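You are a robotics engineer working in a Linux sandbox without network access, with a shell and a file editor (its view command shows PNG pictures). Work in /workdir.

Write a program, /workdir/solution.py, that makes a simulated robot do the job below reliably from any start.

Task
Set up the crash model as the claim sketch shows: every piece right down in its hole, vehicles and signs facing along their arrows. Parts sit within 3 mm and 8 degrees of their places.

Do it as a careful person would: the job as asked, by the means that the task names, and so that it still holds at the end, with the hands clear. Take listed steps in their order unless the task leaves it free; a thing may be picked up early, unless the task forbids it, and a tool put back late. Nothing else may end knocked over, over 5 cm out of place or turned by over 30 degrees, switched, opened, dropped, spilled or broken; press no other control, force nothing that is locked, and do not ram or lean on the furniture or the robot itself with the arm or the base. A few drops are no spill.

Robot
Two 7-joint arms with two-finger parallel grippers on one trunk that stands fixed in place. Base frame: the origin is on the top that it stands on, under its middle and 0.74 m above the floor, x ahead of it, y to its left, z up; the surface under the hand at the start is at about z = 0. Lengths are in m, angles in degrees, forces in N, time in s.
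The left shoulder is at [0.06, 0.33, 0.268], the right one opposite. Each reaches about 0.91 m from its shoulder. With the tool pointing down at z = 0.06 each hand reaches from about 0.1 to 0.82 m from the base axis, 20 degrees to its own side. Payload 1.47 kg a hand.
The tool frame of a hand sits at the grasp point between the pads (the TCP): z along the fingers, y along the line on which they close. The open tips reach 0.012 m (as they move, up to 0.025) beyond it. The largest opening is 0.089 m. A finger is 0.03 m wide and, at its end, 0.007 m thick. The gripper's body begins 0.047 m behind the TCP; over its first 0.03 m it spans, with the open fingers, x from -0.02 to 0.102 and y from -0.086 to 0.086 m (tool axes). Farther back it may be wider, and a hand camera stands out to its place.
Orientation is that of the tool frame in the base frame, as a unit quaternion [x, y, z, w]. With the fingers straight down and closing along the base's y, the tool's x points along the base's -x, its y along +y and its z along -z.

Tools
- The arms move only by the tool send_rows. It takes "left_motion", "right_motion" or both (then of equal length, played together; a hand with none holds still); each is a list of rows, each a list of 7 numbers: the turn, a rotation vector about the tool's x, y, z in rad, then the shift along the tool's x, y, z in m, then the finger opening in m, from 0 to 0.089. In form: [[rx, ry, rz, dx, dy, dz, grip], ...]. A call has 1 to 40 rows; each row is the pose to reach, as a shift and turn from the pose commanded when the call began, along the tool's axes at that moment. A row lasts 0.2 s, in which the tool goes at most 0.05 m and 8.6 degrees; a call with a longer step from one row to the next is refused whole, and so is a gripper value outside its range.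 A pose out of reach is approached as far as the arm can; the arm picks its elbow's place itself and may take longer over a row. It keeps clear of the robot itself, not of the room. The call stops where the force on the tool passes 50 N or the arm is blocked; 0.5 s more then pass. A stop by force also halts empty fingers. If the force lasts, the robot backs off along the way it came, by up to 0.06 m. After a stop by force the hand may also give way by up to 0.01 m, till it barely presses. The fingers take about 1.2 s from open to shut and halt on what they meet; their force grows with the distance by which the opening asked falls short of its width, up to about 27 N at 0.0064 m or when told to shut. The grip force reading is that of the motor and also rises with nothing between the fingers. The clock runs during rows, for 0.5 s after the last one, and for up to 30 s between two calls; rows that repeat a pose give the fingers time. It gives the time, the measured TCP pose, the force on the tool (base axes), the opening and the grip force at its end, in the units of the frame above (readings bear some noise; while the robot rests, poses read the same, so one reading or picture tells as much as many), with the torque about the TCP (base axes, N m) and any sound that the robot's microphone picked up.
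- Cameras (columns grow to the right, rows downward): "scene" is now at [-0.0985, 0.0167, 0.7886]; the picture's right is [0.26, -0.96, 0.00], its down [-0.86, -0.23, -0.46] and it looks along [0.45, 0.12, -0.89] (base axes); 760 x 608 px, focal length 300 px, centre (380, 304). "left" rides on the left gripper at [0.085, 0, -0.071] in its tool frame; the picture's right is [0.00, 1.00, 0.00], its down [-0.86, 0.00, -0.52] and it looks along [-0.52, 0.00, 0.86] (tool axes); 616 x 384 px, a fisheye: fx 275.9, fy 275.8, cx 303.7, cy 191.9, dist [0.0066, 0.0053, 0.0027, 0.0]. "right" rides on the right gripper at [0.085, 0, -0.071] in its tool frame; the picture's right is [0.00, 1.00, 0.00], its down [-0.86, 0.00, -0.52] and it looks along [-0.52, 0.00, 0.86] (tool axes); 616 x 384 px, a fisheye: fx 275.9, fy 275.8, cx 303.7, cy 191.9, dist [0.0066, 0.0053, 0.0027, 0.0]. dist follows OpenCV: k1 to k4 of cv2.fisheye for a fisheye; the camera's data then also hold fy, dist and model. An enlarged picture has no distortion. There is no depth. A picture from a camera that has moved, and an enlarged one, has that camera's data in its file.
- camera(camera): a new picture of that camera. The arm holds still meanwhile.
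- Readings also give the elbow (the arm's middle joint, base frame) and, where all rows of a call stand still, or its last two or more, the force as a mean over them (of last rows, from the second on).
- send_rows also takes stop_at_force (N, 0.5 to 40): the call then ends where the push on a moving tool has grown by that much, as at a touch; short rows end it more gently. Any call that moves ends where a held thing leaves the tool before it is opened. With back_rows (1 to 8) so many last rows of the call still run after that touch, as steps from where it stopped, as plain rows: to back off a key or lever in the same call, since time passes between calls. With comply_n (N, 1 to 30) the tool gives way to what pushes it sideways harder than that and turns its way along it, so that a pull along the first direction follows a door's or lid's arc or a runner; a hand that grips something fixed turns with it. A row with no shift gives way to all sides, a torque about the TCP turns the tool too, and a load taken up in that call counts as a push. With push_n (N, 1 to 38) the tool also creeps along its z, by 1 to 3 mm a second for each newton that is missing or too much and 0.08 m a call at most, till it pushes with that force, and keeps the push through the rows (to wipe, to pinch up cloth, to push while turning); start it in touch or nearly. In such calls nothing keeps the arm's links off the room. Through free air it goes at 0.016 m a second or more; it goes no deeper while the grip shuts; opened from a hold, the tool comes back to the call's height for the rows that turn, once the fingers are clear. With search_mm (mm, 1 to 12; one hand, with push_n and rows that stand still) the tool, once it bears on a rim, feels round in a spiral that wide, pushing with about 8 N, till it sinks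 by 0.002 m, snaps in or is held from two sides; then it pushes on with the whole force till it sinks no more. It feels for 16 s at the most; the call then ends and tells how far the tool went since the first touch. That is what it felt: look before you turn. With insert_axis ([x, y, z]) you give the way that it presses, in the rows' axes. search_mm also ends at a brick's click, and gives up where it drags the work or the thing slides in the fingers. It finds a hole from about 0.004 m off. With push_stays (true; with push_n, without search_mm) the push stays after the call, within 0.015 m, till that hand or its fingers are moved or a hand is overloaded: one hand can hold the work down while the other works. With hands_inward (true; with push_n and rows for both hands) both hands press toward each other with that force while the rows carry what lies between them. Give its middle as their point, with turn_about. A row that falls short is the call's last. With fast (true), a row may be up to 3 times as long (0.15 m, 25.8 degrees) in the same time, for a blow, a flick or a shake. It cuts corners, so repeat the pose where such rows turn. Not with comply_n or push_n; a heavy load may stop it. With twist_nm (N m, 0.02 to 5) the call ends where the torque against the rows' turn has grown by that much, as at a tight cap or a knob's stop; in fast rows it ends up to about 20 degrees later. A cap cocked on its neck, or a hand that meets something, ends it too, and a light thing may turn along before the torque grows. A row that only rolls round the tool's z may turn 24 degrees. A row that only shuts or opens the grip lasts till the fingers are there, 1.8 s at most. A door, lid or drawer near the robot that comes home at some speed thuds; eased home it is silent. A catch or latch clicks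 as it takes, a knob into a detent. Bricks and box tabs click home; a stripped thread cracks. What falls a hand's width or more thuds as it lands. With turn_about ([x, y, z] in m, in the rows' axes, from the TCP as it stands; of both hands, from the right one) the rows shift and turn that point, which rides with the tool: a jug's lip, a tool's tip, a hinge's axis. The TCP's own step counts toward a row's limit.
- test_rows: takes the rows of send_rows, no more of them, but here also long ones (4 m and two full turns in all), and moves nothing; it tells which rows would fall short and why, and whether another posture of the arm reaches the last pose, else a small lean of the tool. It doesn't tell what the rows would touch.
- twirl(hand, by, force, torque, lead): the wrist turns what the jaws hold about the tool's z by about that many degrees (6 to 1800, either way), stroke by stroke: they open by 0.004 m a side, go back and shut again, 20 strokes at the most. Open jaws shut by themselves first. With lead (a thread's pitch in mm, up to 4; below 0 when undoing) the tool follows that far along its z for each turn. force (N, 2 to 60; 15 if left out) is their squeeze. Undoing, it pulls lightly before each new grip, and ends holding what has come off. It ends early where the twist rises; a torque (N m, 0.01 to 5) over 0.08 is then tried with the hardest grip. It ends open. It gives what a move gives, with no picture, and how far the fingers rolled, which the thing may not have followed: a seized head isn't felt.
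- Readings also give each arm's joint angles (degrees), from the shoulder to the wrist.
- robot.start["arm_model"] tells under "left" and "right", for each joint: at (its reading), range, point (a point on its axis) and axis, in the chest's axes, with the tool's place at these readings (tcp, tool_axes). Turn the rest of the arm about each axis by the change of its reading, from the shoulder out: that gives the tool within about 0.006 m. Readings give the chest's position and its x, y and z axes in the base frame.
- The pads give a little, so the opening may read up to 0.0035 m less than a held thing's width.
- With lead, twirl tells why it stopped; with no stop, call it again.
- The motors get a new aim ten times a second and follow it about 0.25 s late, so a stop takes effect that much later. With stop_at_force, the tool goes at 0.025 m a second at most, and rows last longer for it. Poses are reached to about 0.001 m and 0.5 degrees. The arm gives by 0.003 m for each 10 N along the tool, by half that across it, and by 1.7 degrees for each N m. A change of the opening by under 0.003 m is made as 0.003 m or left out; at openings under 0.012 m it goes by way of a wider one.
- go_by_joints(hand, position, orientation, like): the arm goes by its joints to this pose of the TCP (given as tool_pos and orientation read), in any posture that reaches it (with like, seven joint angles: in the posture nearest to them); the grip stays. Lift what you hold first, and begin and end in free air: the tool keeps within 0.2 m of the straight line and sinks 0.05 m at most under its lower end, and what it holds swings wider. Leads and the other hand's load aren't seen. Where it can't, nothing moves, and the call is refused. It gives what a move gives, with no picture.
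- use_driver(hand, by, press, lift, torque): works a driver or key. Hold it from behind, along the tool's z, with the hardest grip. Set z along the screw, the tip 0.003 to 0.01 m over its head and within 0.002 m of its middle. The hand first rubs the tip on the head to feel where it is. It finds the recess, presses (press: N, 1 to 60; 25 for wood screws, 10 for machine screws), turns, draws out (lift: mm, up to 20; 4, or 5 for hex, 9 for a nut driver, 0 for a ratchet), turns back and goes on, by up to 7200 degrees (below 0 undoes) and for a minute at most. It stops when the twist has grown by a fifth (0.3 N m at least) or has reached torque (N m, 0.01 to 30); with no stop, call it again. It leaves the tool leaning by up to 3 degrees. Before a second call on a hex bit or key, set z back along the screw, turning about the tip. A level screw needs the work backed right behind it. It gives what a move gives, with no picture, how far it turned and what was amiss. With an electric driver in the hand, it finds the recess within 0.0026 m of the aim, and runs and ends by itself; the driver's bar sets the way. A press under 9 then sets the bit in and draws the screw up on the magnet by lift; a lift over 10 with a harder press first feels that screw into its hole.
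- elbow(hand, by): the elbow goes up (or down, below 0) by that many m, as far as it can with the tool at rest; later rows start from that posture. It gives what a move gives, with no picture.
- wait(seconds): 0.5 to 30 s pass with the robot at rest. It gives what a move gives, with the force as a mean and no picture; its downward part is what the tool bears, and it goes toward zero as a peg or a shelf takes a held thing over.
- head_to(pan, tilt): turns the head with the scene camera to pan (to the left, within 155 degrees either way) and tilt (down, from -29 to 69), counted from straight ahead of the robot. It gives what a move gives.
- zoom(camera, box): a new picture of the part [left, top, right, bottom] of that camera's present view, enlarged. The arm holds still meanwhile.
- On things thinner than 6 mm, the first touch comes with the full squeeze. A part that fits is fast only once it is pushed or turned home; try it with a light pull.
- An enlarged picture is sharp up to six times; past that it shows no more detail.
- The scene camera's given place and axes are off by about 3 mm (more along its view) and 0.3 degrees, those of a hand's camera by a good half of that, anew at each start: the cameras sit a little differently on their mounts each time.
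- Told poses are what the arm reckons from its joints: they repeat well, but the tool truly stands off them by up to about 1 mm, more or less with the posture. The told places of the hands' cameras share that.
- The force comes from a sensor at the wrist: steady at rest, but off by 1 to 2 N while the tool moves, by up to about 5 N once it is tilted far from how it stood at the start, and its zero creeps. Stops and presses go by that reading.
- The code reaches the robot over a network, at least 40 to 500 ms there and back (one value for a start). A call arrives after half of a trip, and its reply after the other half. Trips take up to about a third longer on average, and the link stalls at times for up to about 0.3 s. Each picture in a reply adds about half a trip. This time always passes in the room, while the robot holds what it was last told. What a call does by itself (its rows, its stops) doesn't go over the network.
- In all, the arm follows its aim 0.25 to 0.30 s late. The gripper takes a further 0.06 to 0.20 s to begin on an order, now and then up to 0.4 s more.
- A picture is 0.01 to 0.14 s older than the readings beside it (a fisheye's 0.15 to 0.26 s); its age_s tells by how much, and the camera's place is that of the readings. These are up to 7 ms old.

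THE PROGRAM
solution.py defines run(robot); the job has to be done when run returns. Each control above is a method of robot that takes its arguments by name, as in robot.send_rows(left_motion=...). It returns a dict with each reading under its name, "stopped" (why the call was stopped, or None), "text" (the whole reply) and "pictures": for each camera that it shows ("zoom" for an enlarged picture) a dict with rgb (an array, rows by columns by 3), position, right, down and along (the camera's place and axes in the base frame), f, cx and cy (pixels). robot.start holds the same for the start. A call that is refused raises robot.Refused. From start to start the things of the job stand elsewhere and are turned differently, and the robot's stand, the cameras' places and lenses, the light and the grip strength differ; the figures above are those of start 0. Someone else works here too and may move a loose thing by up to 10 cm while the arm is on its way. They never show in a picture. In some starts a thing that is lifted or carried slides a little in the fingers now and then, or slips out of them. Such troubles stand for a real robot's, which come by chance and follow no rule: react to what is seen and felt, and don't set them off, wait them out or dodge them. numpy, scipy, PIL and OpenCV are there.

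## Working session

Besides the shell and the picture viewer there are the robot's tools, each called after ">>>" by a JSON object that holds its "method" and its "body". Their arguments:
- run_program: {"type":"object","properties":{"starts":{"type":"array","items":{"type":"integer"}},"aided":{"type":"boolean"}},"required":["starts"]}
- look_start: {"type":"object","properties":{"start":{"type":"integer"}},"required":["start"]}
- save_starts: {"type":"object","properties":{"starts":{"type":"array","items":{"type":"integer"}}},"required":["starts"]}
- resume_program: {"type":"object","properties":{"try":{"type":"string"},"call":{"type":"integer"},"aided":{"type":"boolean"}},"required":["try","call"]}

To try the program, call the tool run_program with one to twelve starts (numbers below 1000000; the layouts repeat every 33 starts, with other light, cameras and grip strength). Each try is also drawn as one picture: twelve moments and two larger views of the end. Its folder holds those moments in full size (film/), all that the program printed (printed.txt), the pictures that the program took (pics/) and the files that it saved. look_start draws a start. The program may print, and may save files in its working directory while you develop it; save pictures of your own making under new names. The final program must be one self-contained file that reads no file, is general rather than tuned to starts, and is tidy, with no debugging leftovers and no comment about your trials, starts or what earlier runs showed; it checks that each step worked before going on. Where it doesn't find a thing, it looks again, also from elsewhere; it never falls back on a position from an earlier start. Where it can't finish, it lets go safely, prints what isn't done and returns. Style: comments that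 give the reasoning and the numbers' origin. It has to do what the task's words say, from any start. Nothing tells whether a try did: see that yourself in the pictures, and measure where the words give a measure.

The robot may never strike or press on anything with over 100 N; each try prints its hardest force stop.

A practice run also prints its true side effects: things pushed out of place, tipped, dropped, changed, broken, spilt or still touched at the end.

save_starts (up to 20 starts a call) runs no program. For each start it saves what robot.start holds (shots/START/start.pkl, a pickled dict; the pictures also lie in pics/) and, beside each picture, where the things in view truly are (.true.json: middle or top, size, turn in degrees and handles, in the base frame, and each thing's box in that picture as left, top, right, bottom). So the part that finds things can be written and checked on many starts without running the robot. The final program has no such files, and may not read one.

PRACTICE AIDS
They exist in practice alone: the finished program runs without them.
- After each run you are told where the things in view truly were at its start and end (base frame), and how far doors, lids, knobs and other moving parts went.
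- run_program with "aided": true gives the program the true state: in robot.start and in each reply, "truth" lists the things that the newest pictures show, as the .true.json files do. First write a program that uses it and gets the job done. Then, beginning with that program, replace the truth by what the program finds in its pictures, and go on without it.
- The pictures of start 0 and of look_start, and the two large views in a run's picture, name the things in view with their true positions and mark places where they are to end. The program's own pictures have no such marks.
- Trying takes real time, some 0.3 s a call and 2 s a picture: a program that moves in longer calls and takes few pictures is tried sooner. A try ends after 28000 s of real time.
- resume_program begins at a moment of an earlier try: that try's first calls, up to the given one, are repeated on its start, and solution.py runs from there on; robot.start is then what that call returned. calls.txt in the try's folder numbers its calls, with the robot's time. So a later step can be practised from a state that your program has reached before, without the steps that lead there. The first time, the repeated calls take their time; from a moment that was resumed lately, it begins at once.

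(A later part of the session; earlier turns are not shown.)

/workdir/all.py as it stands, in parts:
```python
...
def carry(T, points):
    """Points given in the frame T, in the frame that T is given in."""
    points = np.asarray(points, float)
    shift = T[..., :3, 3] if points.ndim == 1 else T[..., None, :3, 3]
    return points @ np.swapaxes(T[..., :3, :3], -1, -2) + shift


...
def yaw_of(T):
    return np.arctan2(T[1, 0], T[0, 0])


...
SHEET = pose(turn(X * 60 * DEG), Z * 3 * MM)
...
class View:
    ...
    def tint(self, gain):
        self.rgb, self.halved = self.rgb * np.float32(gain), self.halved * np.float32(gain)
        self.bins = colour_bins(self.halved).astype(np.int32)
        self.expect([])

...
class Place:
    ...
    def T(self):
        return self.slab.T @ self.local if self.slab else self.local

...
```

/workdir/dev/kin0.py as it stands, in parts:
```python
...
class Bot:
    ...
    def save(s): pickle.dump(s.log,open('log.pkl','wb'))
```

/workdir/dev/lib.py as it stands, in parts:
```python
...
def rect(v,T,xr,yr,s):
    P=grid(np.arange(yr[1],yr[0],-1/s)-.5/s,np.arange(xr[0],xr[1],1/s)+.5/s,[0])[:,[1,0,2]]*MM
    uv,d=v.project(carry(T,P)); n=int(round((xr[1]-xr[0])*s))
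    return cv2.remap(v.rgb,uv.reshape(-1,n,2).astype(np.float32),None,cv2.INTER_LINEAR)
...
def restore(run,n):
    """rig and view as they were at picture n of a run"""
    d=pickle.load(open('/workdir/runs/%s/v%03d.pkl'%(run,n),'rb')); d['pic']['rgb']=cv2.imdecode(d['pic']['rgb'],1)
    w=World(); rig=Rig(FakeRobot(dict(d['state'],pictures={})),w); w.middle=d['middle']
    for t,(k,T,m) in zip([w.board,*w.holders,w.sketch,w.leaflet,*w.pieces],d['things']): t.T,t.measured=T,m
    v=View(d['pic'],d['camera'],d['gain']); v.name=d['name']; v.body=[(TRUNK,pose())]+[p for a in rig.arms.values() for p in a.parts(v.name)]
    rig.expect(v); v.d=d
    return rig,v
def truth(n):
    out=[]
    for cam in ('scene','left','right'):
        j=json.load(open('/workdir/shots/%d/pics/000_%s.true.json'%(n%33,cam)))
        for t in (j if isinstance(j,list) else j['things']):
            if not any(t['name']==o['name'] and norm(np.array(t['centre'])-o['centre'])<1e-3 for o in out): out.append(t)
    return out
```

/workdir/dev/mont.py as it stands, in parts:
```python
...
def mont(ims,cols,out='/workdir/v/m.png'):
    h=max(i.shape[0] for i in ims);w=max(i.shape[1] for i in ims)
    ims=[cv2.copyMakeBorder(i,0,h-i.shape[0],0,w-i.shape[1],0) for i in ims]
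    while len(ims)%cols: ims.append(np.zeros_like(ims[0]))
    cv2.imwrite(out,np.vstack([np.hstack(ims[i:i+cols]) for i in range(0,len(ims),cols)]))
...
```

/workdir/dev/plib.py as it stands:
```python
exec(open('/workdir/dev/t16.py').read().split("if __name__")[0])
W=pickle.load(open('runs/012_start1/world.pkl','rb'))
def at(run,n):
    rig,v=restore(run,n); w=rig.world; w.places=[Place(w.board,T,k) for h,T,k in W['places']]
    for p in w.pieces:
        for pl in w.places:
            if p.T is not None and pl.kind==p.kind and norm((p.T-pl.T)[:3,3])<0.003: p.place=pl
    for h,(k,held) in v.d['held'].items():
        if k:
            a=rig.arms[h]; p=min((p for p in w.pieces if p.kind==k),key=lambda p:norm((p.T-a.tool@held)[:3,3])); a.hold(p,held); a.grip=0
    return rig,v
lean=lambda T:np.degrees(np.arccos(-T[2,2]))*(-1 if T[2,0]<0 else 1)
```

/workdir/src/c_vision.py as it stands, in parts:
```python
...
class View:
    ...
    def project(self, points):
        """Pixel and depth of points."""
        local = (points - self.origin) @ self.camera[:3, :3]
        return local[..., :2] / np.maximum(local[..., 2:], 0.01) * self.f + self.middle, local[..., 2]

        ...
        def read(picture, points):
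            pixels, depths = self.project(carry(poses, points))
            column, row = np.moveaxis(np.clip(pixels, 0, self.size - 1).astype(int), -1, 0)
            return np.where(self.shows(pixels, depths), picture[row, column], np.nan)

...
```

View /workdir/v/m.png

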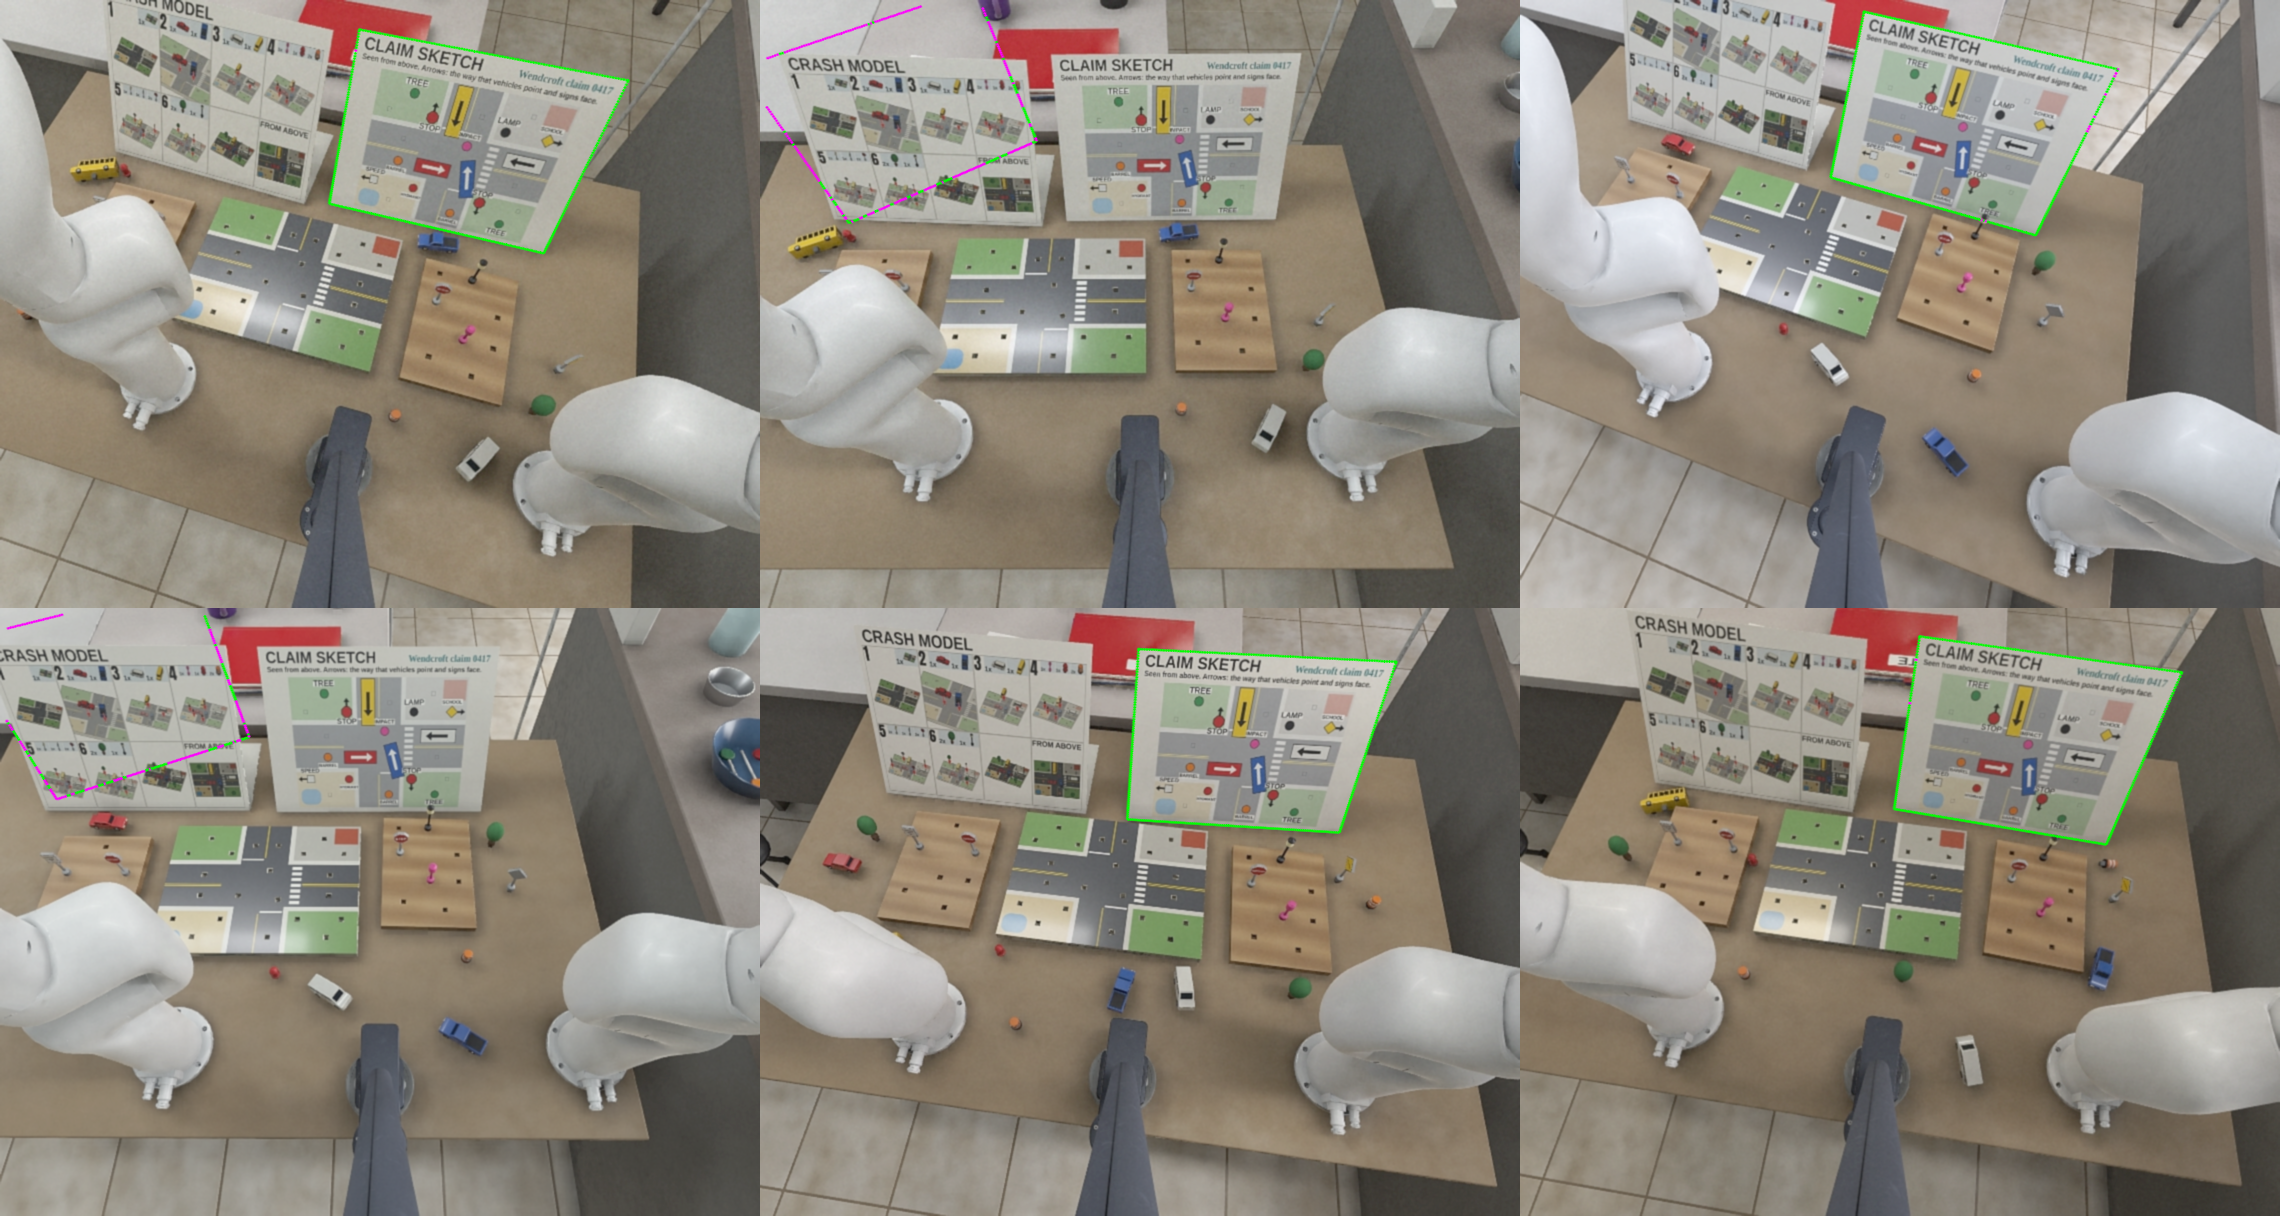

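```bash
cd /workdir; sed -n 1,30p src/b_shapes.py; sed -n 100,128p src/b_shapes.py; grep -n "def colour_score" -A32 src/c_vision.py; grep -n "def fit_edges" -A62 src/c_vision.py; ls runs/w_1 | head -30
```

```text
# ---------------------------------------------------------------- the things of the job

# Colours as the cameras show them on a well lit face.
COLOURS = {
    "red": (165, 32, 35), "blue": (32, 62, 140), "white": (200, 200, 197), "yellow": (195, 160, 25),
    "orange": (205, 92, 25), "pink": (200, 45, 125), "green": (45, 112, 52), "brown": (85, 55, 33),
    "cream": (205, 195, 140), "grey": (128, 130, 135), "peg": (62, 63, 67), "black": (28, 28, 30),
    "wood": (184, 143, 98), "desk": (122, 106, 83), "road": (76, 79, 82), "lawn": (105, 142, 84),
    "paving": (165, 165, 156), "sand": (200, 188, 150), "brick": (150, 70, 54), "pond": (100, 150, 195),
    "paper": (195, 195, 190), "pale road": (135, 137, 142), "pale lawn": (145, 180, 135),
    "pale sand": (195, 183, 158), "pale paving": (180, 181, 180),
}
COLOUR_INDEX = {name: index for index, name in enumerate(COLOURS)}
UNKNOWN = len(COLOURS)

# All sizes are measured from close pictures. A piece's origin is where its peg's axis meets the
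# board when it is right down; z is up. Vehicles point along x and signs face along x.
PEG_LENGTH = 9 * MM


def peg(top=0.0):
    return "peg", np.vstack([box((-4, 4), (-4, 4), (-7.6, top)), box((-2.8, 2.8), (-2.8, 2.8), (-9,))])


def vehicle(colour, length, waist, cabin, roof, pillars, extra=()):
    """`cabin`: x of its rear and front at the waist, then at the roof. `pillars`: x between side windows."""
    end = length / 2
    rear, front, roof_rear, roof_front = cabin
         (150, 70, 0), (12, 32, 0), (-110, 22, 0), (125, 22, 0), (-110, -22, 0), (-40, -22, 0), (33, -30, 15),
         (125, -22, 0), (-150, -70, 0), (-66, -70, 0), (-110, -105, 0), (22, -105, 0), (72, -70, 0),
         (150, -70, 0), (125, -105, 0)]
HOLE_POSES = np.array([pose(turn(Z * a * DEG), (x * MM, y * MM, 0)) for x, y, a in HOLES])
BOARD_TOP, HOLDER_TOP = 20 * MM, 18 * MM


def street_map(road, lawn, paving, sand):
    """The crossing as rectangles (colour, xs, ys, layer); a higher layer is printed over a lower."""
    patches = [(road, (-180, 180), (-135, 135), 0)]
    for ground, sx, sy in ((lawn, -1, 1), (paving, 1, 1), (sand, -1, -1), (lawn, 1, -1)):
        patches += [("white", (45.05 * sx, 180 * sx), (45.05 * sy, 135 * sy), 1),
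                    (ground, (54.2 * sx, 180 * sx), (54.2 * sy, 135 * sy), 2)]
    patches += [("white", (53.9, 72.25), (y - 3.42, y + 3.42), 1) for y in np.arange(-3, 4) * 12.22]
    for s in (1, -1):
        patches += [("white", (-43.15 * s, -2.85 * s), (54.25 * s, 57.7 * s), 1),
                    ("yellow", (-0.96, 0.96), (60 * s, 135 * s), 1)]
        patches += [("yellow", (75 * s, 180 * s), ys, 1) for ys in ((0.85, 2.5), (-2.3, -0.68))]
    return patches


def printed(patches):
    return [(colour, box(xs, ys, (-0.01, 0.01 + 0.01 * layer))) for colour, xs, ys, layer in patches]


def board_shape():
    patches = street_map("road", "lawn", "paving", "sand") + [("brick", (130.1, 176.2), (92.15, 130.3), 3)]
    corner = lathe((14, -0.01), (14, 0.04), sides=12)
    pond = np.vstack([corner + (x, y, 0) for x in (-161, -144) for y in (-114.8, -105.6)])
127:    def colour_score(self, shape, poses, blur=0):
128-        """For each pose, the evidence summed over what would show of the thing, in px."""
129-        if len(poses) > 1500:        # spares memory
130-            batches = (poses[k:k + 1500] for k in range(0, len(poses), 1500))
131-            return np.concatenate([self.colour_score(shape, batch, blur) for batch in batches])
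132-        centres = carry(poses, shape.centre)
133-        towards = np.einsum("nij,ni->nj", poses[:, :3, :3], self.origin - centres)
134-        used, which = np.unique(np.argmax(towards @ DIRECTIONS.T, 1), return_inverse=True)
135-        points, colours, areas = (np.array(column) for column in zip(*map(shape.aspect, used)))
136-        pixels, depths = self.project(carry(poses, points[which]))
137-        present, layers = np.unique(colours, return_inverse=True)
138-        stack = np.array([self.evidence(index, blur) for index in present])
139-        halves = np.clip(pixels / 2 + 0.5, 0, np.array(self.bins.shape[::-1]) - 1).astype(int)
140-        values = stack[layers.reshape(colours.shape)[which], halves[..., 1], halves[..., 0]]
141-        return (values * self.shows(pixels, depths)).mean(1) * areas[which] * (self.f / depths.mean(1)) ** 2
142-
143-    def holder_score(self, poses, margin):
144-        """For each pose of a holder, by how much its rim is redder than the desk beside it, and its holes darker."""
145-        def read(picture, points):
146-            pixels, depths = self.project(carry(poses, points))
147-            column, row = np.moveaxis(np.clip(pixels, 0, self.size - 1).astype(int), -1, 0)
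148-            return np.where(self.shows(pixels, depths), picture[row, column], np.nan)
149-
150-        along = np.linspace(-0.8, 0.8, 9)
151-        outward = np.repeat([X, -X, Y, -Y], len(along), 0)
152-        rim = (outward + np.cross(Z, outward) * np.tile(along, 4)[:, None]) * HOLDER.corners.max(0) * (1, 1, 0)
153-        log_rgb, px = np.log(self.rgb + 12), self.f / np.median(self.project(poses[:, :3, 3])[1])
154-        warmth = cv2.GaussianBlur(log_rgb[..., 0] - log_rgb[..., 2], (0, 0), 1.5)
155-        step = read(warmth, rim - margin * outward) - read(warmth, rim + margin * outward - Z * HOLDER_TOP)
156-        spots = cv2.morphologyEx(log_rgb[..., 0], cv2.MORPH_BLACKHAT, np.ones((int(14 * MM * px) | 1,) * 2))
157-        spots = cv2.dilate(spots, np.ones((int(1.3 * margin * px) | 1,) * 2))
158-        # Wood and desk differ by about 0.2 in warmth. A step of twice that is something else.
159-        return (np.nansum(0.2 - np.abs(np.clip(step, -0.1, 0.4) - 0.2), 1)
223:def fit_edges(shape, T, view, prior, reaches, anchor=None, gap_below=None):
224-    """Fits a pose to the edges in a view (Gauss-Newton, with outliers faded out).
225-
226-    `prior` is the information that holds it to `anchor` (T if left out). `gap_below` gives a pose's
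227-    gap to what it rests on, and the point of touch. The outline's swell is a seventh unknown, so that
228-    it isn't taken for nearness. Returns the pose and the share of the outline that met an edge. Shade and
229-    glare leave 0.7 to 0.95 of it to the true pose and chance gives up to 0.5, so limits on it lie in between.
230-    """
231-    anchor, swell = T if anchor is None else anchor, 0.0
232-    prior = np.pad(prior, (0, 1)) + np.diag([0] * 6 + [SWELL ** -2])
233-    for reach in reaches:
234-        points, normals, targets, weight, inner = view.edges(shape, T, reach)
235-        # The shapes are good to about 0.12 mm, but a tree's crown is lumpy.
236-        roughness = np.where(shape.colours[inner] == COLOUR_INDEX["green"], 0.7, 0.12) * MM
237-        for width in (reach, reach / 2, max(reach / 4, 1.0)):
238-            centre, placed = carry(T, shape.centre), carry(T, points)
239-            pixels, depths = view.project(placed)
240-            miss = ((pixels - targets) * normals).sum(1) + swell * view.f / depths
241-            tip = -((pixels - view.middle) * normals).sum(1, keepdims=True)
242-            push = np.hstack([view.f * normals, tip]) / depths[:, None] @ view.camera[:3, :3].T
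243-            J = np.column_stack([push, np.cross(placed - centre, push), view.f / depths])
244-            scatter = np.hypot(0.5, roughness * view.f / depths)
245-            w = weight / (1 + (miss / (width * 1.5 * scatter)) ** 2) ** 2
246-            w /= scatter ** 2 * max(1, len(miss) / 25)        # neighbours err alike: 25 count as independent
247-            off = np.concatenate([centre - carry(anchor, shape.centre), turn_of(T[:3, :3] @ anchor[:3, :3].T), [swell]])
248-            H, g = prior + J.T @ (J * w[:, None]), prior @ off + J.T @ (w * miss)
249-            if gap_below:
250-                gap, touch = gap_below(T)
251-                J = np.concatenate([Z, np.cross(touch - centre, Z), [0]])
252-                w = 1 / (0.7 * MM) ** 2 / (1 + (gap / (6 * MM)) ** 2) ** 2
253-                H, g = H + w * np.outer(J, J), g + w * gap * J
254-            step = -np.linalg.solve(H, g)
255-            T, swell = nudged(T, step[:6], centre), swell + step[6]
256-    view.swell = swell  #dbg
257-    return T, np.minimum(2 * weight, 1) @ np.exp(-0.5 * (miss / (1.7 * scatter)) ** 2) / max(len(miss), 20)
258-
259-
260-def climb(score, shape, T, shift, spin, rounds=3):
261-    """Improves a pose by a score: random steps of the given spreads, then ever smaller."""
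262-    random = np.random.default_rng(0)
263-    spread = np.concatenate([np.broadcast_to(shift, 3), np.broadcast_to(spin, 3)])
264-    for k in range(rounds):
265-        steps = random.normal(size=(150, 6)) * spread * 0.6 ** k
266-        steps[0] = 0
267-        poses = nudged(T, steps, carry(T, shape.centre))
268-        scores = score(poses)
269-        T = poses[np.argmax(scores)]
270-    return T, scores.max()
world.pkl
```

```bash
cd /workdir; cat > /tmp/t3.py <<'E'
exec(open('/workdir/dev/plib.py').read())
ims=[]
for run,n in [('026_start16',2),('026_start31',2),('026_start21',1),('027_start129',1)]:
  for n in (9,10,2,3):
    rig,v=restore(run,n); w=rig.world
    if v.name!='scene' or w.leaflet.T is None: continue
    px,_=v.project(carry(w.leaflet.T@SHEET,np.array([[-.21,0,0],[.21,0,0],[.21,.3,0],[-.21,.3,0]])))
    if (px<0).any() or (px>v.size).any(): continue
    print(run,n,v.gain if hasattr(v,'gain') else '')
    im=rect(v,w.leaflet.T@SHEET,(-230,230),(-20,320),1.6)
    ims.append(np.clip(im,0,255).astype(np.uint8)[:,:,::-1].copy()); break
mont(ims,2)
np.save('/tmp/leaf.npy',np.array(ims))
E
python /tmp/t3.py; sed -n 1,126p src/c_vision.py; sed -n 160,222p src/c_vision.py
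```

```text
# ---------------------------------------------------------------- seeing

BINS = (14, 44, 44)


def colour_bins(rgb):
    """Histogram cell by brightness, redness and blueness. Logarithms make shade a mere shift."""
    log = np.log(np.asarray(rgb, np.float32) + 12)
    cells = [(log.mean(-1) - 2.5) / 3.2, (log[..., 0] - log[..., 1] + 1.2) / 3.0, (log[..., 2] - log[..., 1] + 2) / 3.2]
    return np.ravel_multi_index([np.clip(c * n, 0, n - 1).astype(np.int16) for c, n in zip(cells, BINS)], BINS)


def colour_model(index):
    """How a colour may come out under shade, gloss and what is left of a camera's colour cast."""
    random, count = np.random.default_rng(index), 40000
    shade = random.normal(-0.3, 0.65, (count, 1))
    # The desk lights shaded faces warmly, and gloss adds white light. Light adds up only without the gamma of 2.2.
    bounce = np.clip(-shade, 0, 1.3) * random.uniform(-0.4, 1.4, (count, 1)).clip(0)
    light = (np.array(list(COLOURS.values())[index]) / 255) ** 2.2 * np.exp(shade + bounce * [0.17, 0, -0.24])
    light += np.exp(random.normal(-3.7, 1.3, (count, 1))) * (random.random((count, 1)) < 0.3)
    rgb = 255 * light ** (1 / 2.2) * random.normal(1, 0.025, (count, 3)) + random.normal(0, 1.5, (count, 3))
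    counts = np.bincount(colour_bins(np.clip(rgb, 0, 255)), minlength=np.prod(BINS)).reshape(BINS)
    return gaussian_filter(counts / count, 0.5).ravel()


@lru_cache(None)
def colour_odds():
    """Log odds of each colour, for each histogram cell, against the surroundings: mostly desk and wood."""
    models = np.array([colour_model(index) for index in range(UNKNOWN)])
    around = 0.5 * models[COLOUR_INDEX["desk"]] + 0.2 * models[COLOUR_INDEX["wood"]] + 0.3 * models.mean(0) + 1e-6
    return np.log(np.clip(0.15 + np.vstack([models, 0.85 * around]) / around, 0, 20)).astype(np.float32)


class View:
    """One enlarged (pinhole) picture and what is known to be in it."""

    CELL = 4        # px to a cell of the depth buffer

    def __init__(self, picture, camera, gain):
        self.camera, self.origin = camera, camera[:3, 3]
        self.f, self.middle = picture["f"], np.array([picture["cx"], picture["cy"]]) - 0.5
        rgb = picture["rgb"].astype(np.float32)
        self.size = np.array(rgb.shape[1::-1])
        self.rgb, self.halved = cv2.GaussianBlur(rgb, (0, 0), 0.8), cv2.pyrDown(rgb)
        self.drawn = {}
        self.tint(gain)

    def tint(self, gain):
        self.rgb, self.halved = self.rgb * np.float32(gain), self.halved * np.float32(gain)
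        self.bins = colour_bins(self.halved).astype(np.int32)
        self.expect([])

    def project(self, points):
        """Pixel and depth of points."""
        local = (points - self.origin) @ self.camera[:3, :3]
        return local[..., :2] / np.maximum(local[..., 2:], 0.01) * self.f + self.middle, local[..., 2]

    def rays(self, pixels):
        """Rays through pixels, scaled to a depth of 1."""
        flat = (np.asarray(pixels, float) - self.middle) / self.f
        return np.concatenate([flat, np.ones_like(flat[..., :1])], -1) @ self.camera[:3, :3].T

    def reaches(self, point, *millimetres):
        """Lengths at a point in px, as far as an edge is to be looked for."""
        return [int(np.clip(mm * MM * self.f / norm(point - self.origin), 2, 24)) for mm in millimetres]

    def sample(self, points):
        """The colours at points, and which of the points show."""
        pixels, depths = self.project(points)
        colours = cv2.remap(self.rgb, pixels[None].astype(np.float32), None, cv2.INTER_LINEAR)[0]
        return colours, self.shows(pixels, depths)

    def draw(self, shape, T):
        """Depth and colour of a thing for each cell of the picture."""
        key = id(shape), T.tobytes()
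        if key not in self.drawn:
            cells = self.size // self.CELL
            depth, colour = np.full(cells[::-1], np.inf, np.float32), np.full(cells[::-1], UNKNOWN, np.int8)
            origin = carry(inverse(T), self.origin)
            for solid in shape.solids:
                pixels, depths = self.project(carry(T, solid.corners))
                low = np.clip(pixels.min(0) // self.CELL, 0, cells).astype(int)
                high = np.clip(pixels.max(0) // self.CELL + 1, 0, cells).astype(int)
                if depths.max() > 0.01 and (high > low).all():
                    part = np.s_[low[1]:high[1], low[0]:high[0]]
                    centres = (grid(range(low[1], high[1]), range(low[0], high[0]))[:, ::-1] + 0.5) * self.CELL - 0.5
                    t = solid.enter(origin, self.rays(centres) @ T[:3, :3]).reshape(depth[part].shape)
                    colour[part][t < depth[part]] = solid.colour
                    depth[part] = np.minimum(depth[part], t)
            self.drawn[key] = depth, colour, shape
        return self.drawn[key][:2]

    def expect(self, things):
        """Sets the other things, as (shape, pose): they hide what is behind them and explain their colours."""
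        depth = np.full((self.size // self.CELL)[::-1], 9, np.float32)
        colour = np.full(depth.shape, UNKNOWN, np.int8)
        for shape, T in things:
            its_depth, its_colour = self.draw(shape, T)
            colour = np.where(its_depth < depth, its_colour, colour)
            depth = np.minimum(depth, its_depth)
        self.depth = cv2.erode(depth, np.ones((3, 3)))
        self.explained = np.zeros(self.bins.shape, np.float32)
        for index in set(np.unique(colour)) - {UNKNOWN}:
            near = cv2.dilate((colour == index).astype(np.uint8), np.ones((3, 3)))
            near = cv2.resize(near, self.bins.shape[::-1], interpolation=cv2.INTER_NEAREST)
            self.explained = np.maximum(self.explained, near * colour_odds()[index][self.bins])
        self.maps = {}

    def evidence(self, index, blur=0):
        """A colour's log odds over the picture (at half size), less what the expected things account for."""
        if (index, blur) not in self.maps:
            if blur:
                self.maps[index, blur] = cv2.GaussianBlur(self.evidence(index), (0, 0), blur / 2)
            else:
                self.maps[index, blur] = np.maximum(colour_odds()[index][self.bins] - self.explained, -1.9)
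        return self.maps[index, blur]

    def shows(self, pixels, depths, margin=0):
        """Which points lie in the picture and are not hidden by an expected thing."""
        inside = ((pixels >= margin) & (pixels <= self.size - 1 - margin)).all(-1) & (depths > 0.02)
        cells = (np.clip(pixels, 0, self.size // self.CELL * self.CELL - 1) / self.CELL).astype(int)
        slack = 2 * MM + 3 * self.CELL * depths / self.f        # a surface mustn't hide what rests on it
        return inside & (depths < self.depth[cells[..., 1], cells[..., 0]] + slack)

                + np.nansum(np.clip(read(spots, HOLDER_HOLES * MM), 0, 0.7), 1))

    def outline(self, shape, T, most):
        """Points on the visible colour borders of a thing: place, outward normal in the picture, solids."""
        rows, owner = shape.edges
        origin = carry(inverse(T), self.origin)
        sight = rows[:, :3] - origin
        pixels, depths = self.project(carry(T, rows[:, :3]))
        rim = (sight * rows[:, 6:9]).sum(1) * (sight * rows[:, 9:12]).sum(1) < 0
        chosen = np.flatnonzero(rim & self.shows(pixels, depths, 6))
        chosen = chosen[np.linspace(0, len(chosen) - 1, min(len(chosen), 2 * most)).astype(int)]
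        rows, owner, pixels, depths = rows[chosen], owner[chosen], pixels[chosen], depths[chosen]
        along = self.project(carry(T, rows[:, :3] + 0.1 * MM * rows[:, 3:6]))[0] - pixels
        normals = unit(along[:, ::-1] * [1, -1])
        inward = np.array([solid.corners.mean(0) for solid in shape.solids])[owner] - rows[:, :3]
        inward = self.project(carry(T, rows[:, :3] + 0.01 * inward))[0] - pixels
        normals *= -np.sign((normals * inward).sum(1))[:, None]
        # Rays 1.5 px to either side tell which colours meet there, and whether the point is covered.
        _, inner = shape.cast(origin, self.rays(pixels - 1.5 * normals) @ T[:3, :3])
        beyond, outer = shape.cast(origin, self.rays(pixels + 1.5 * normals) @ T[:3, :3])
        slack = 1.5 * MM + 4 * depths / self.f
        good = (inner == owner) & (beyond > depths - slack) & (shape.colours[inner] != shape.colours[outer])
        return rows[good, :3], normals[good], inner[good], outer[good]

    def edges(self, shape, T, reach, most=300):
        """Looks up to `reach` px across the outline for the colour step that suits it best.

        Gives the points (in the thing's frame), their normals, the pixels found, their weights and solids.
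        """
        points, normals, inner, outer = self.outline(shape, T, most)
        if len(points) < 3:
            return points[:0], normals[:0], normals[:0], np.zeros(0), inner[:0]
        pixels = self.project(carry(T, points))[0]
        steps = np.arange(-reach - 4, reach + 5)
        lines = (pixels[:, None] + steps[:, None] * normals[:, None]).astype(np.float32)
        sideways = (1.5 * normals[:, None, ::-1] * [1, -1]).astype(np.float32)
        profile = sum(cv2.remap(self.rgb, lines + k * sideways, None, cv2.INTER_LINEAR, borderMode=cv2.BORDER_REPLICATE)
                      for k in (-1, 0, 1)) / 3
        bins = colour_bins(profile)
        odds = colour_odds()
        belongs = np.tanh((odds[shape.colours[inner, None], bins] - odds[shape.colours[outer, None], bins]) / 2)
        suits = (belongs[:, 1:-7] + belongs[:, 2:-6] - belongs[:, 6:-2] - belongs[:, 7:-1]) / 4
        root = np.sqrt(profile + 12)        # evens out the steps in light and in shade
        slope = norm(root[:, 2:] - root[:, :-2])
        before, here, after = slope[:, 2:-4], slope[:, 3:-3], slope[:, 4:-2]
        merit = 0.5 * np.log(np.minimum(here, 2.0) + 0.05) + 1.5 * suits - (steps[4:-4] / reach) ** 2
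        merit[(here < before) | (here < after)] = -np.inf
        best = np.arange(len(points)), merit.argmax(1)
        curve = np.minimum(before[best] - 2 * here[best] + after[best], -1e-6)
        offset = steps[4:-4][best[1]] + np.clip((before[best] - after[best]) / (2 * curve), -0.5, 0.5)
        weight = np.clip((here[best] - 0.15) / 0.5, 0, 1) * np.clip(0.7 + 1.5 * suits[best], 0.1, 1)
        return points, normals, pixels + offset[:, None] * normals, weight * np.isfinite(merit[best]), inner


def stiffness(shift, spin, axes=np.eye(3)):
    """Information matrix of a pose from its spreads along and about the given axes."""
    both = np.kron(np.eye(2), axes)
    return both @ np.diag(1 / np.concatenate([np.broadcast_to(shift, 3), np.broadcast_to(spin, 3)]) ** 2) @ both.T


SWELL = 0.15 * MM       # blur and glare move a whole outline in or out by about this much

Traceback (most recent call last):
  File "/tmp/t3.py", line 12, in <module>
    mont(ims,2)
    ~~~~^^^^^^^
  File "/workdir/dev/mont.py", line 3, in mont
    h=max(i.shape[0] for i in ims);w=max(i.shape[1] for i in ims)
ValueError: max() iterable argument is empty
```

View /workdir/v/m.png

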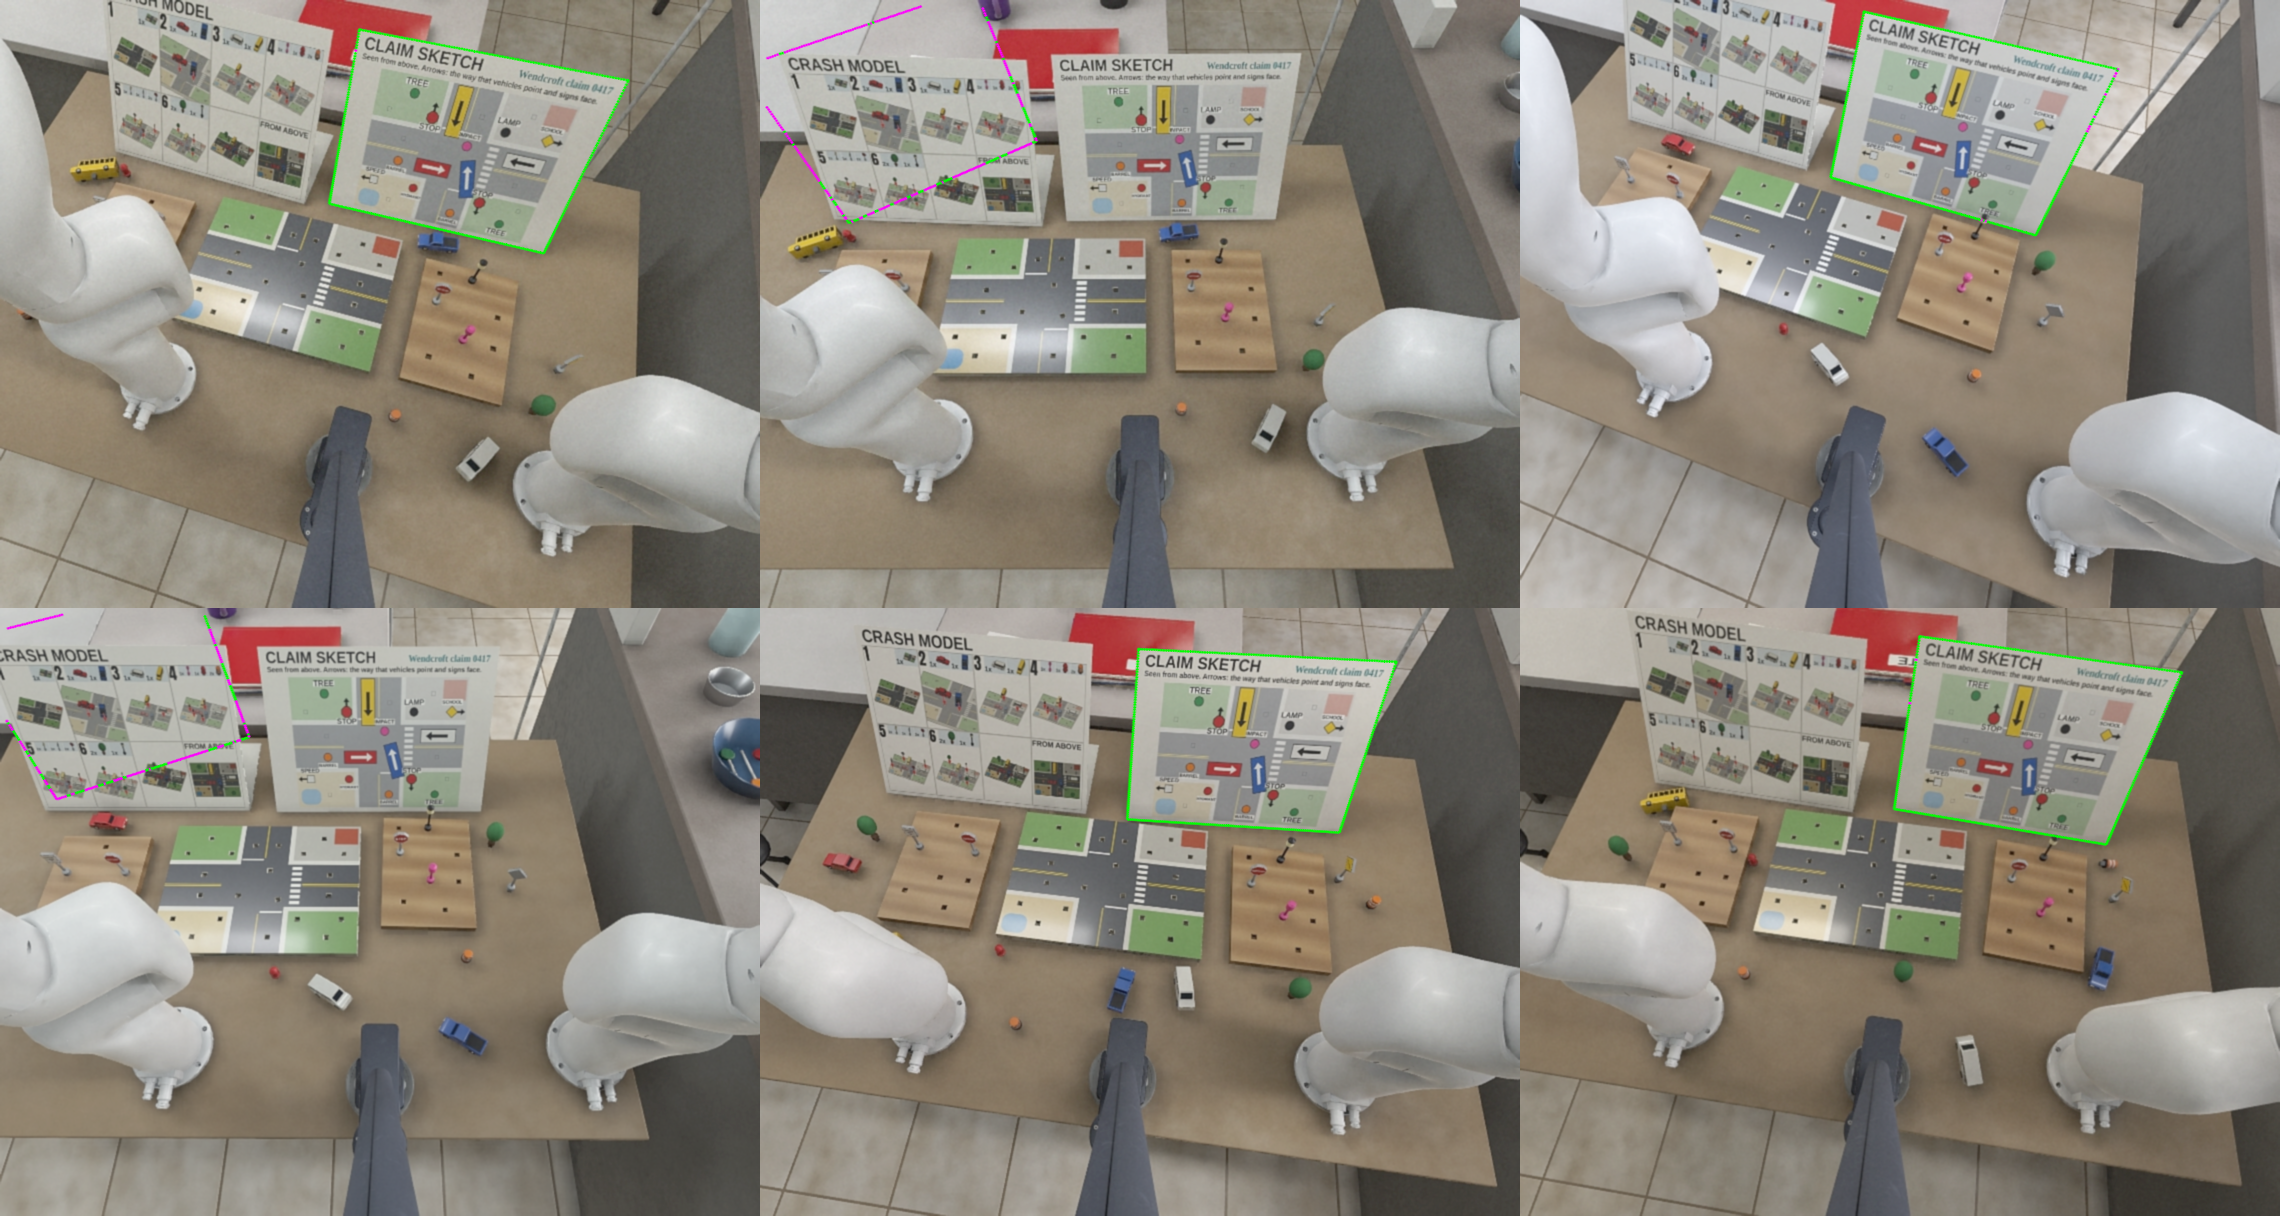

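```bash
cd /workdir; cat > /tmp/t3.py <<'E'
exec(open('/workdir/dev/plib.py').read())
ims=[]
for run in ['026_start16','026_start31','026_start21','027_start129']:
    rig,v=restore(run,1); w=restore(run,2)[0].world
    print(run,w.leaflet.T[:3,3],np.degrees(yaw_of(w.leaflet.T)),v.d['gain'],restore(run,9)[1].d['gain'])
    v.tint(restore(run,2)[0].gains['scene'])
    im=rect(v,w.leaflet.T@SHEET,(-230,230),(-20,320),1.6)
    ims.append(np.clip(im,0,255).astype(np.uint8)[:,:,::-1].copy())
mont(ims,2)
np.save('/tmp/leaf.npy',np.array(ims))
for s in range(33):
    tr={t['name']:t for t in truth(s)}
    print(s,[(k,tr[k]['centre'][:2],tr[k].get('turn_deg',tr[k].get('turn'))) for k in ('claim sketch','leaflet') if k in tr], [t['centre'][:2] for k,t in tr.items() if 'board' in k])
print(tr.get('leaflet'))
E
python /tmp/t3.py; ls runs | grep -v w_ | sed 's/_start.*//' | uniq -c; for r in runs/*_start*; do [ -f $r/v001.pkl ] && echo -n "$r "; done | wc -w
```

```text
026_start16 [0.524 0.347 0.005] -90.14204864831105 [1. 1. 1.] [0.962 1.002 1.045]
026_start31 [0.467 0.198 0.002] -87.46714887933044 [1. 1. 1.] [0.956 0.966 0.956]
026_start21 [0.508 0.25  0.002] -90.07272356015433 [1. 1. 1.] [1.079 1.128 1.205]
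027_start129 [0.534 0.245 0.   ] -91.76029512101923 [1. 1. 1.] [1.116 1.166 1.161]
0 [('claim sketch', [0.621, -0.105], None)] []
1 [] []
2 [('leaflet', [0.574, 0.245], None)] []
3 [] [[0.35, 0.02]]
4 [('leaflet', [0.568, 0.268], None)] []
5 [] [[0.35, 0.22]]
6 [('claim sketch', [0.624, -0.105], None)] []
7 [('leaflet', [0.603, 0.346], None)] []
8 [('leaflet', [0.627, 0.4], None)] []
9 [] [[0.35, 0.02]]
10 [('leaflet', [0.62, 0.401], None)] []
11 [] []
12 [('leaflet', [0.626, 0.253], None)] [[0.35, 0.02]]
13 [] []
14 [('leaflet', [0.624, 0.245], None)] []
15 [] []
16 [('claim sketch', [0.607, -0.143], None)] []
17 [('leaflet', [0.627, 0.045], None)] []
18 [('claim sketch', [0.586, -0.062], None), ('leaflet', [0.579, 0.402], None)] []
19 [('leaflet', [0.609, 0.378], None)] []
20 [('claim sketch', [0.613, -0.179], None)] []
21 [] []
22 [] [[0.35, -0.08]]
23 [('claim sketch', [0.629, -0.108], None)] []
24 [('leaflet', [0.627, 0.136], None)] []
25 [('leaflet', [0.621, 0.192], None)] []
26 [('claim sketch', [0.628, -0.105], None)] []
27 [] [[0.35, 0.02]]
28 [('claim sketch', [0.624, -0.155], None)] []
29 [] [[0.35, 0.02]]
30 [('claim sketch', [0.623, -0.227], None)] []
31 [('claim sketch', [0.556, -0.291], None)] []
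32 [('claim sketch', [0.617, -0.11], None)] []
None
      1 002
      1 004
      1 005
      6 006
      7 007
      4 008
      1 009
      3 010
      5 011
      6 012
      3 013
      1 014
      6 015
      6 016
      7 017
      1 018
      1 019
      7 020
      1 021
      1 022
      7 023
      7 024
      1 025
      7 026
      7 027
      2 mock_011
      5 mock_012
78
```

View /workdir/v/m.png

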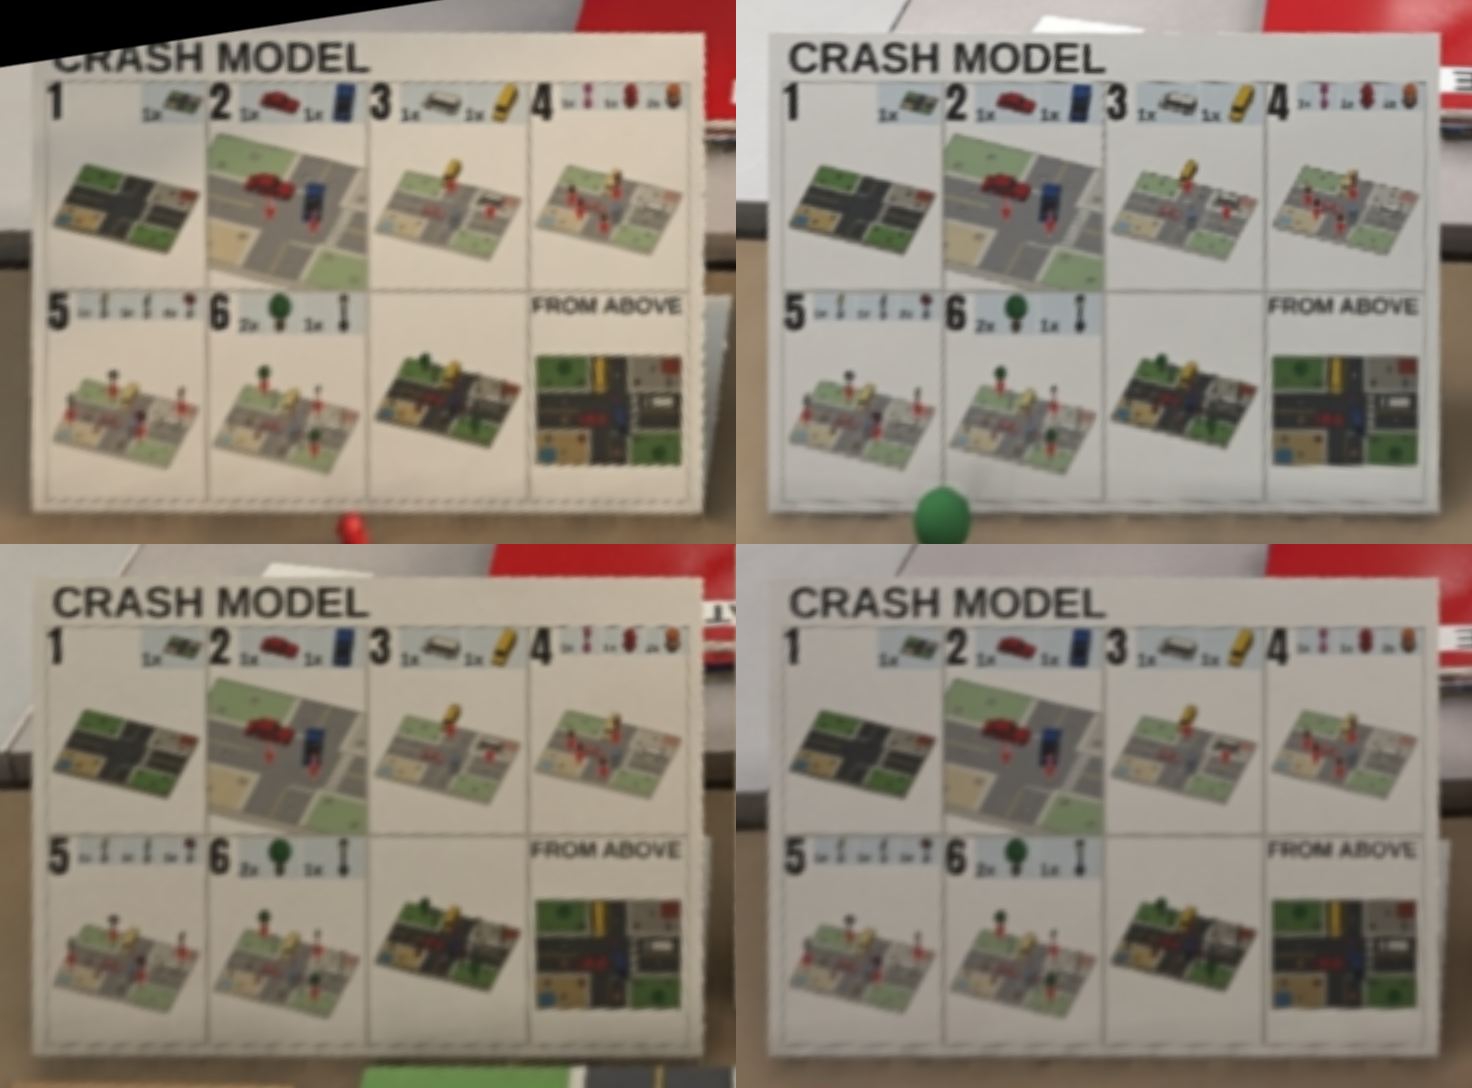

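```bash
cd /workdir; grep -n "^def prism" -A8 src/a_geom.py; grep -n "^def box" -A5 src/a_geom.py; grep -n "^class Shape" -A60 src/a_geom.py; cat dev/ed.py
```

```text
198:def prism(outline, ys):
199-    """An outline in x and z, drawn out along y."""
200-    return np.array([(x, y, z) for x, z in outline for y in ys], float)
201-
202-
203-def lathe(*rings, sides=20):
204-    """A round part about z from (radius, height) pairs."""
205-    around = (np.arange(sides) + 0.5) * 2 * np.pi / sides
206-    return np.array([(r * np.cos(a), r * np.sin(a), z) for r, z in rings for a in around])
194:def box(xs, ys, zs):
195-    return grid(xs, ys, zs)
196-
197-
198-def prism(outline, ys):
199-    """An outline in x and z, drawn out along y."""
153:class Shape:
154-    """A rigid thing: a list of (colour, points), and the spacing (mm) at which edges are read."""
155-
156-    def __init__(self, parts, pitch=1.0):
157-        self.solids = [Solid(*part) for part in parts]
158-        self.pitch = pitch * MM
159-        self.colours = np.array([solid.colour for solid in self.solids] + [UNKNOWN])
160-        corners = np.vstack([solid.corners for solid in self.solids])
161-        self.corners = corners[ConvexHull(corners).vertices]
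162-        self.centre = (corners.min(0) + corners.max(0)) / 2
163-        self.radius = norm(self.corners - self.centre).max()
164-        self.aspects = {}
165-
166-    def cast(self, origin, rays):
167-        """Distance to the first solid along each ray, and its index (-1: none)."""
168-        t = np.array([solid.enter(origin, rays) for solid in self.solids])
169-        nearest = t.min(0)
170-        return nearest, np.where(np.isfinite(nearest), t.argmin(0), -1)
171-
172-    @cached_property
173-    def edges(self):
174-        rows = [solid.edge_points(self.pitch) for solid in self.solids]
175-        return np.vstack(rows), np.repeat(np.arange(len(rows)), [len(r) for r in rows])
176-
177-    def aspect(self, index, count=120):
178-        """What shows from DIRECTIONS[index]: evenly spread points, their colours, the whole area."""
179-        if index not in self.aspects:
180-            frame = frame_along(DIRECTIONS[index])
181-            flat = self.corners @ frame
182-            low, high = flat.min(0), flat.max(0)
183-            k = np.arange(5 * count)[:, None]
184-            spread = (0.5 + k * [0.7548777, 0.5698403]) % 1        # the R2 low-discrepancy sequence
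185-            start = np.column_stack([low[:2] + spread * (high - low)[:2], np.full(len(k), high[2] + MM)]) @ frame.T
186-            t, which = self.cast(start, -DIRECTIONS[index])
187-            hits = np.flatnonzero(which >= 0)
188-            area = np.prod((high - low)[:2]) * len(hits) / len(k)
189-            hits = np.resize(hits, count)
190-            self.aspects[index] = start[hits] - t[hits, None] * DIRECTIONS[index], self.colours[which[hits]], area
191-        return self.aspects[index]
192-
193-
194-def box(xs, ys, zs):
195-    return grid(xs, ys, zs)
196-
197-
198-def prism(outline, ys):
199-    """An outline in x and z, drawn out along y."""
200-    return np.array([(x, y, z) for x, z in outline for y in ys], float)
201-
202-
203-def lathe(*rings, sides=20):
204-    """A round part about z from (radius, height) pairs."""
205-    around = (np.arange(sides) + 0.5) * 2 * np.pi / sides
206-    return np.array([(r * np.cos(a), r * np.sin(a), z) for r, z in rings for a in around])
207-
208-
209-def bevelled(points, by):
210-    low, high = points.min(0), points.max(0)
211-    core = (low + high) / 2 + (points - (low + high) / 2) * (1 - 2 * by / (high - low))
212-    return np.vstack([core + sign * by * axis for axis in (X, Y, Z) for sign in (1, -1)])
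def sub(f,a,b):
    f='/workdir/src/'+f; s=open(f).read(); assert s.count(a)==1,(f,s.count(a),a); open(f,'w').write(s.replace(a,b))
```

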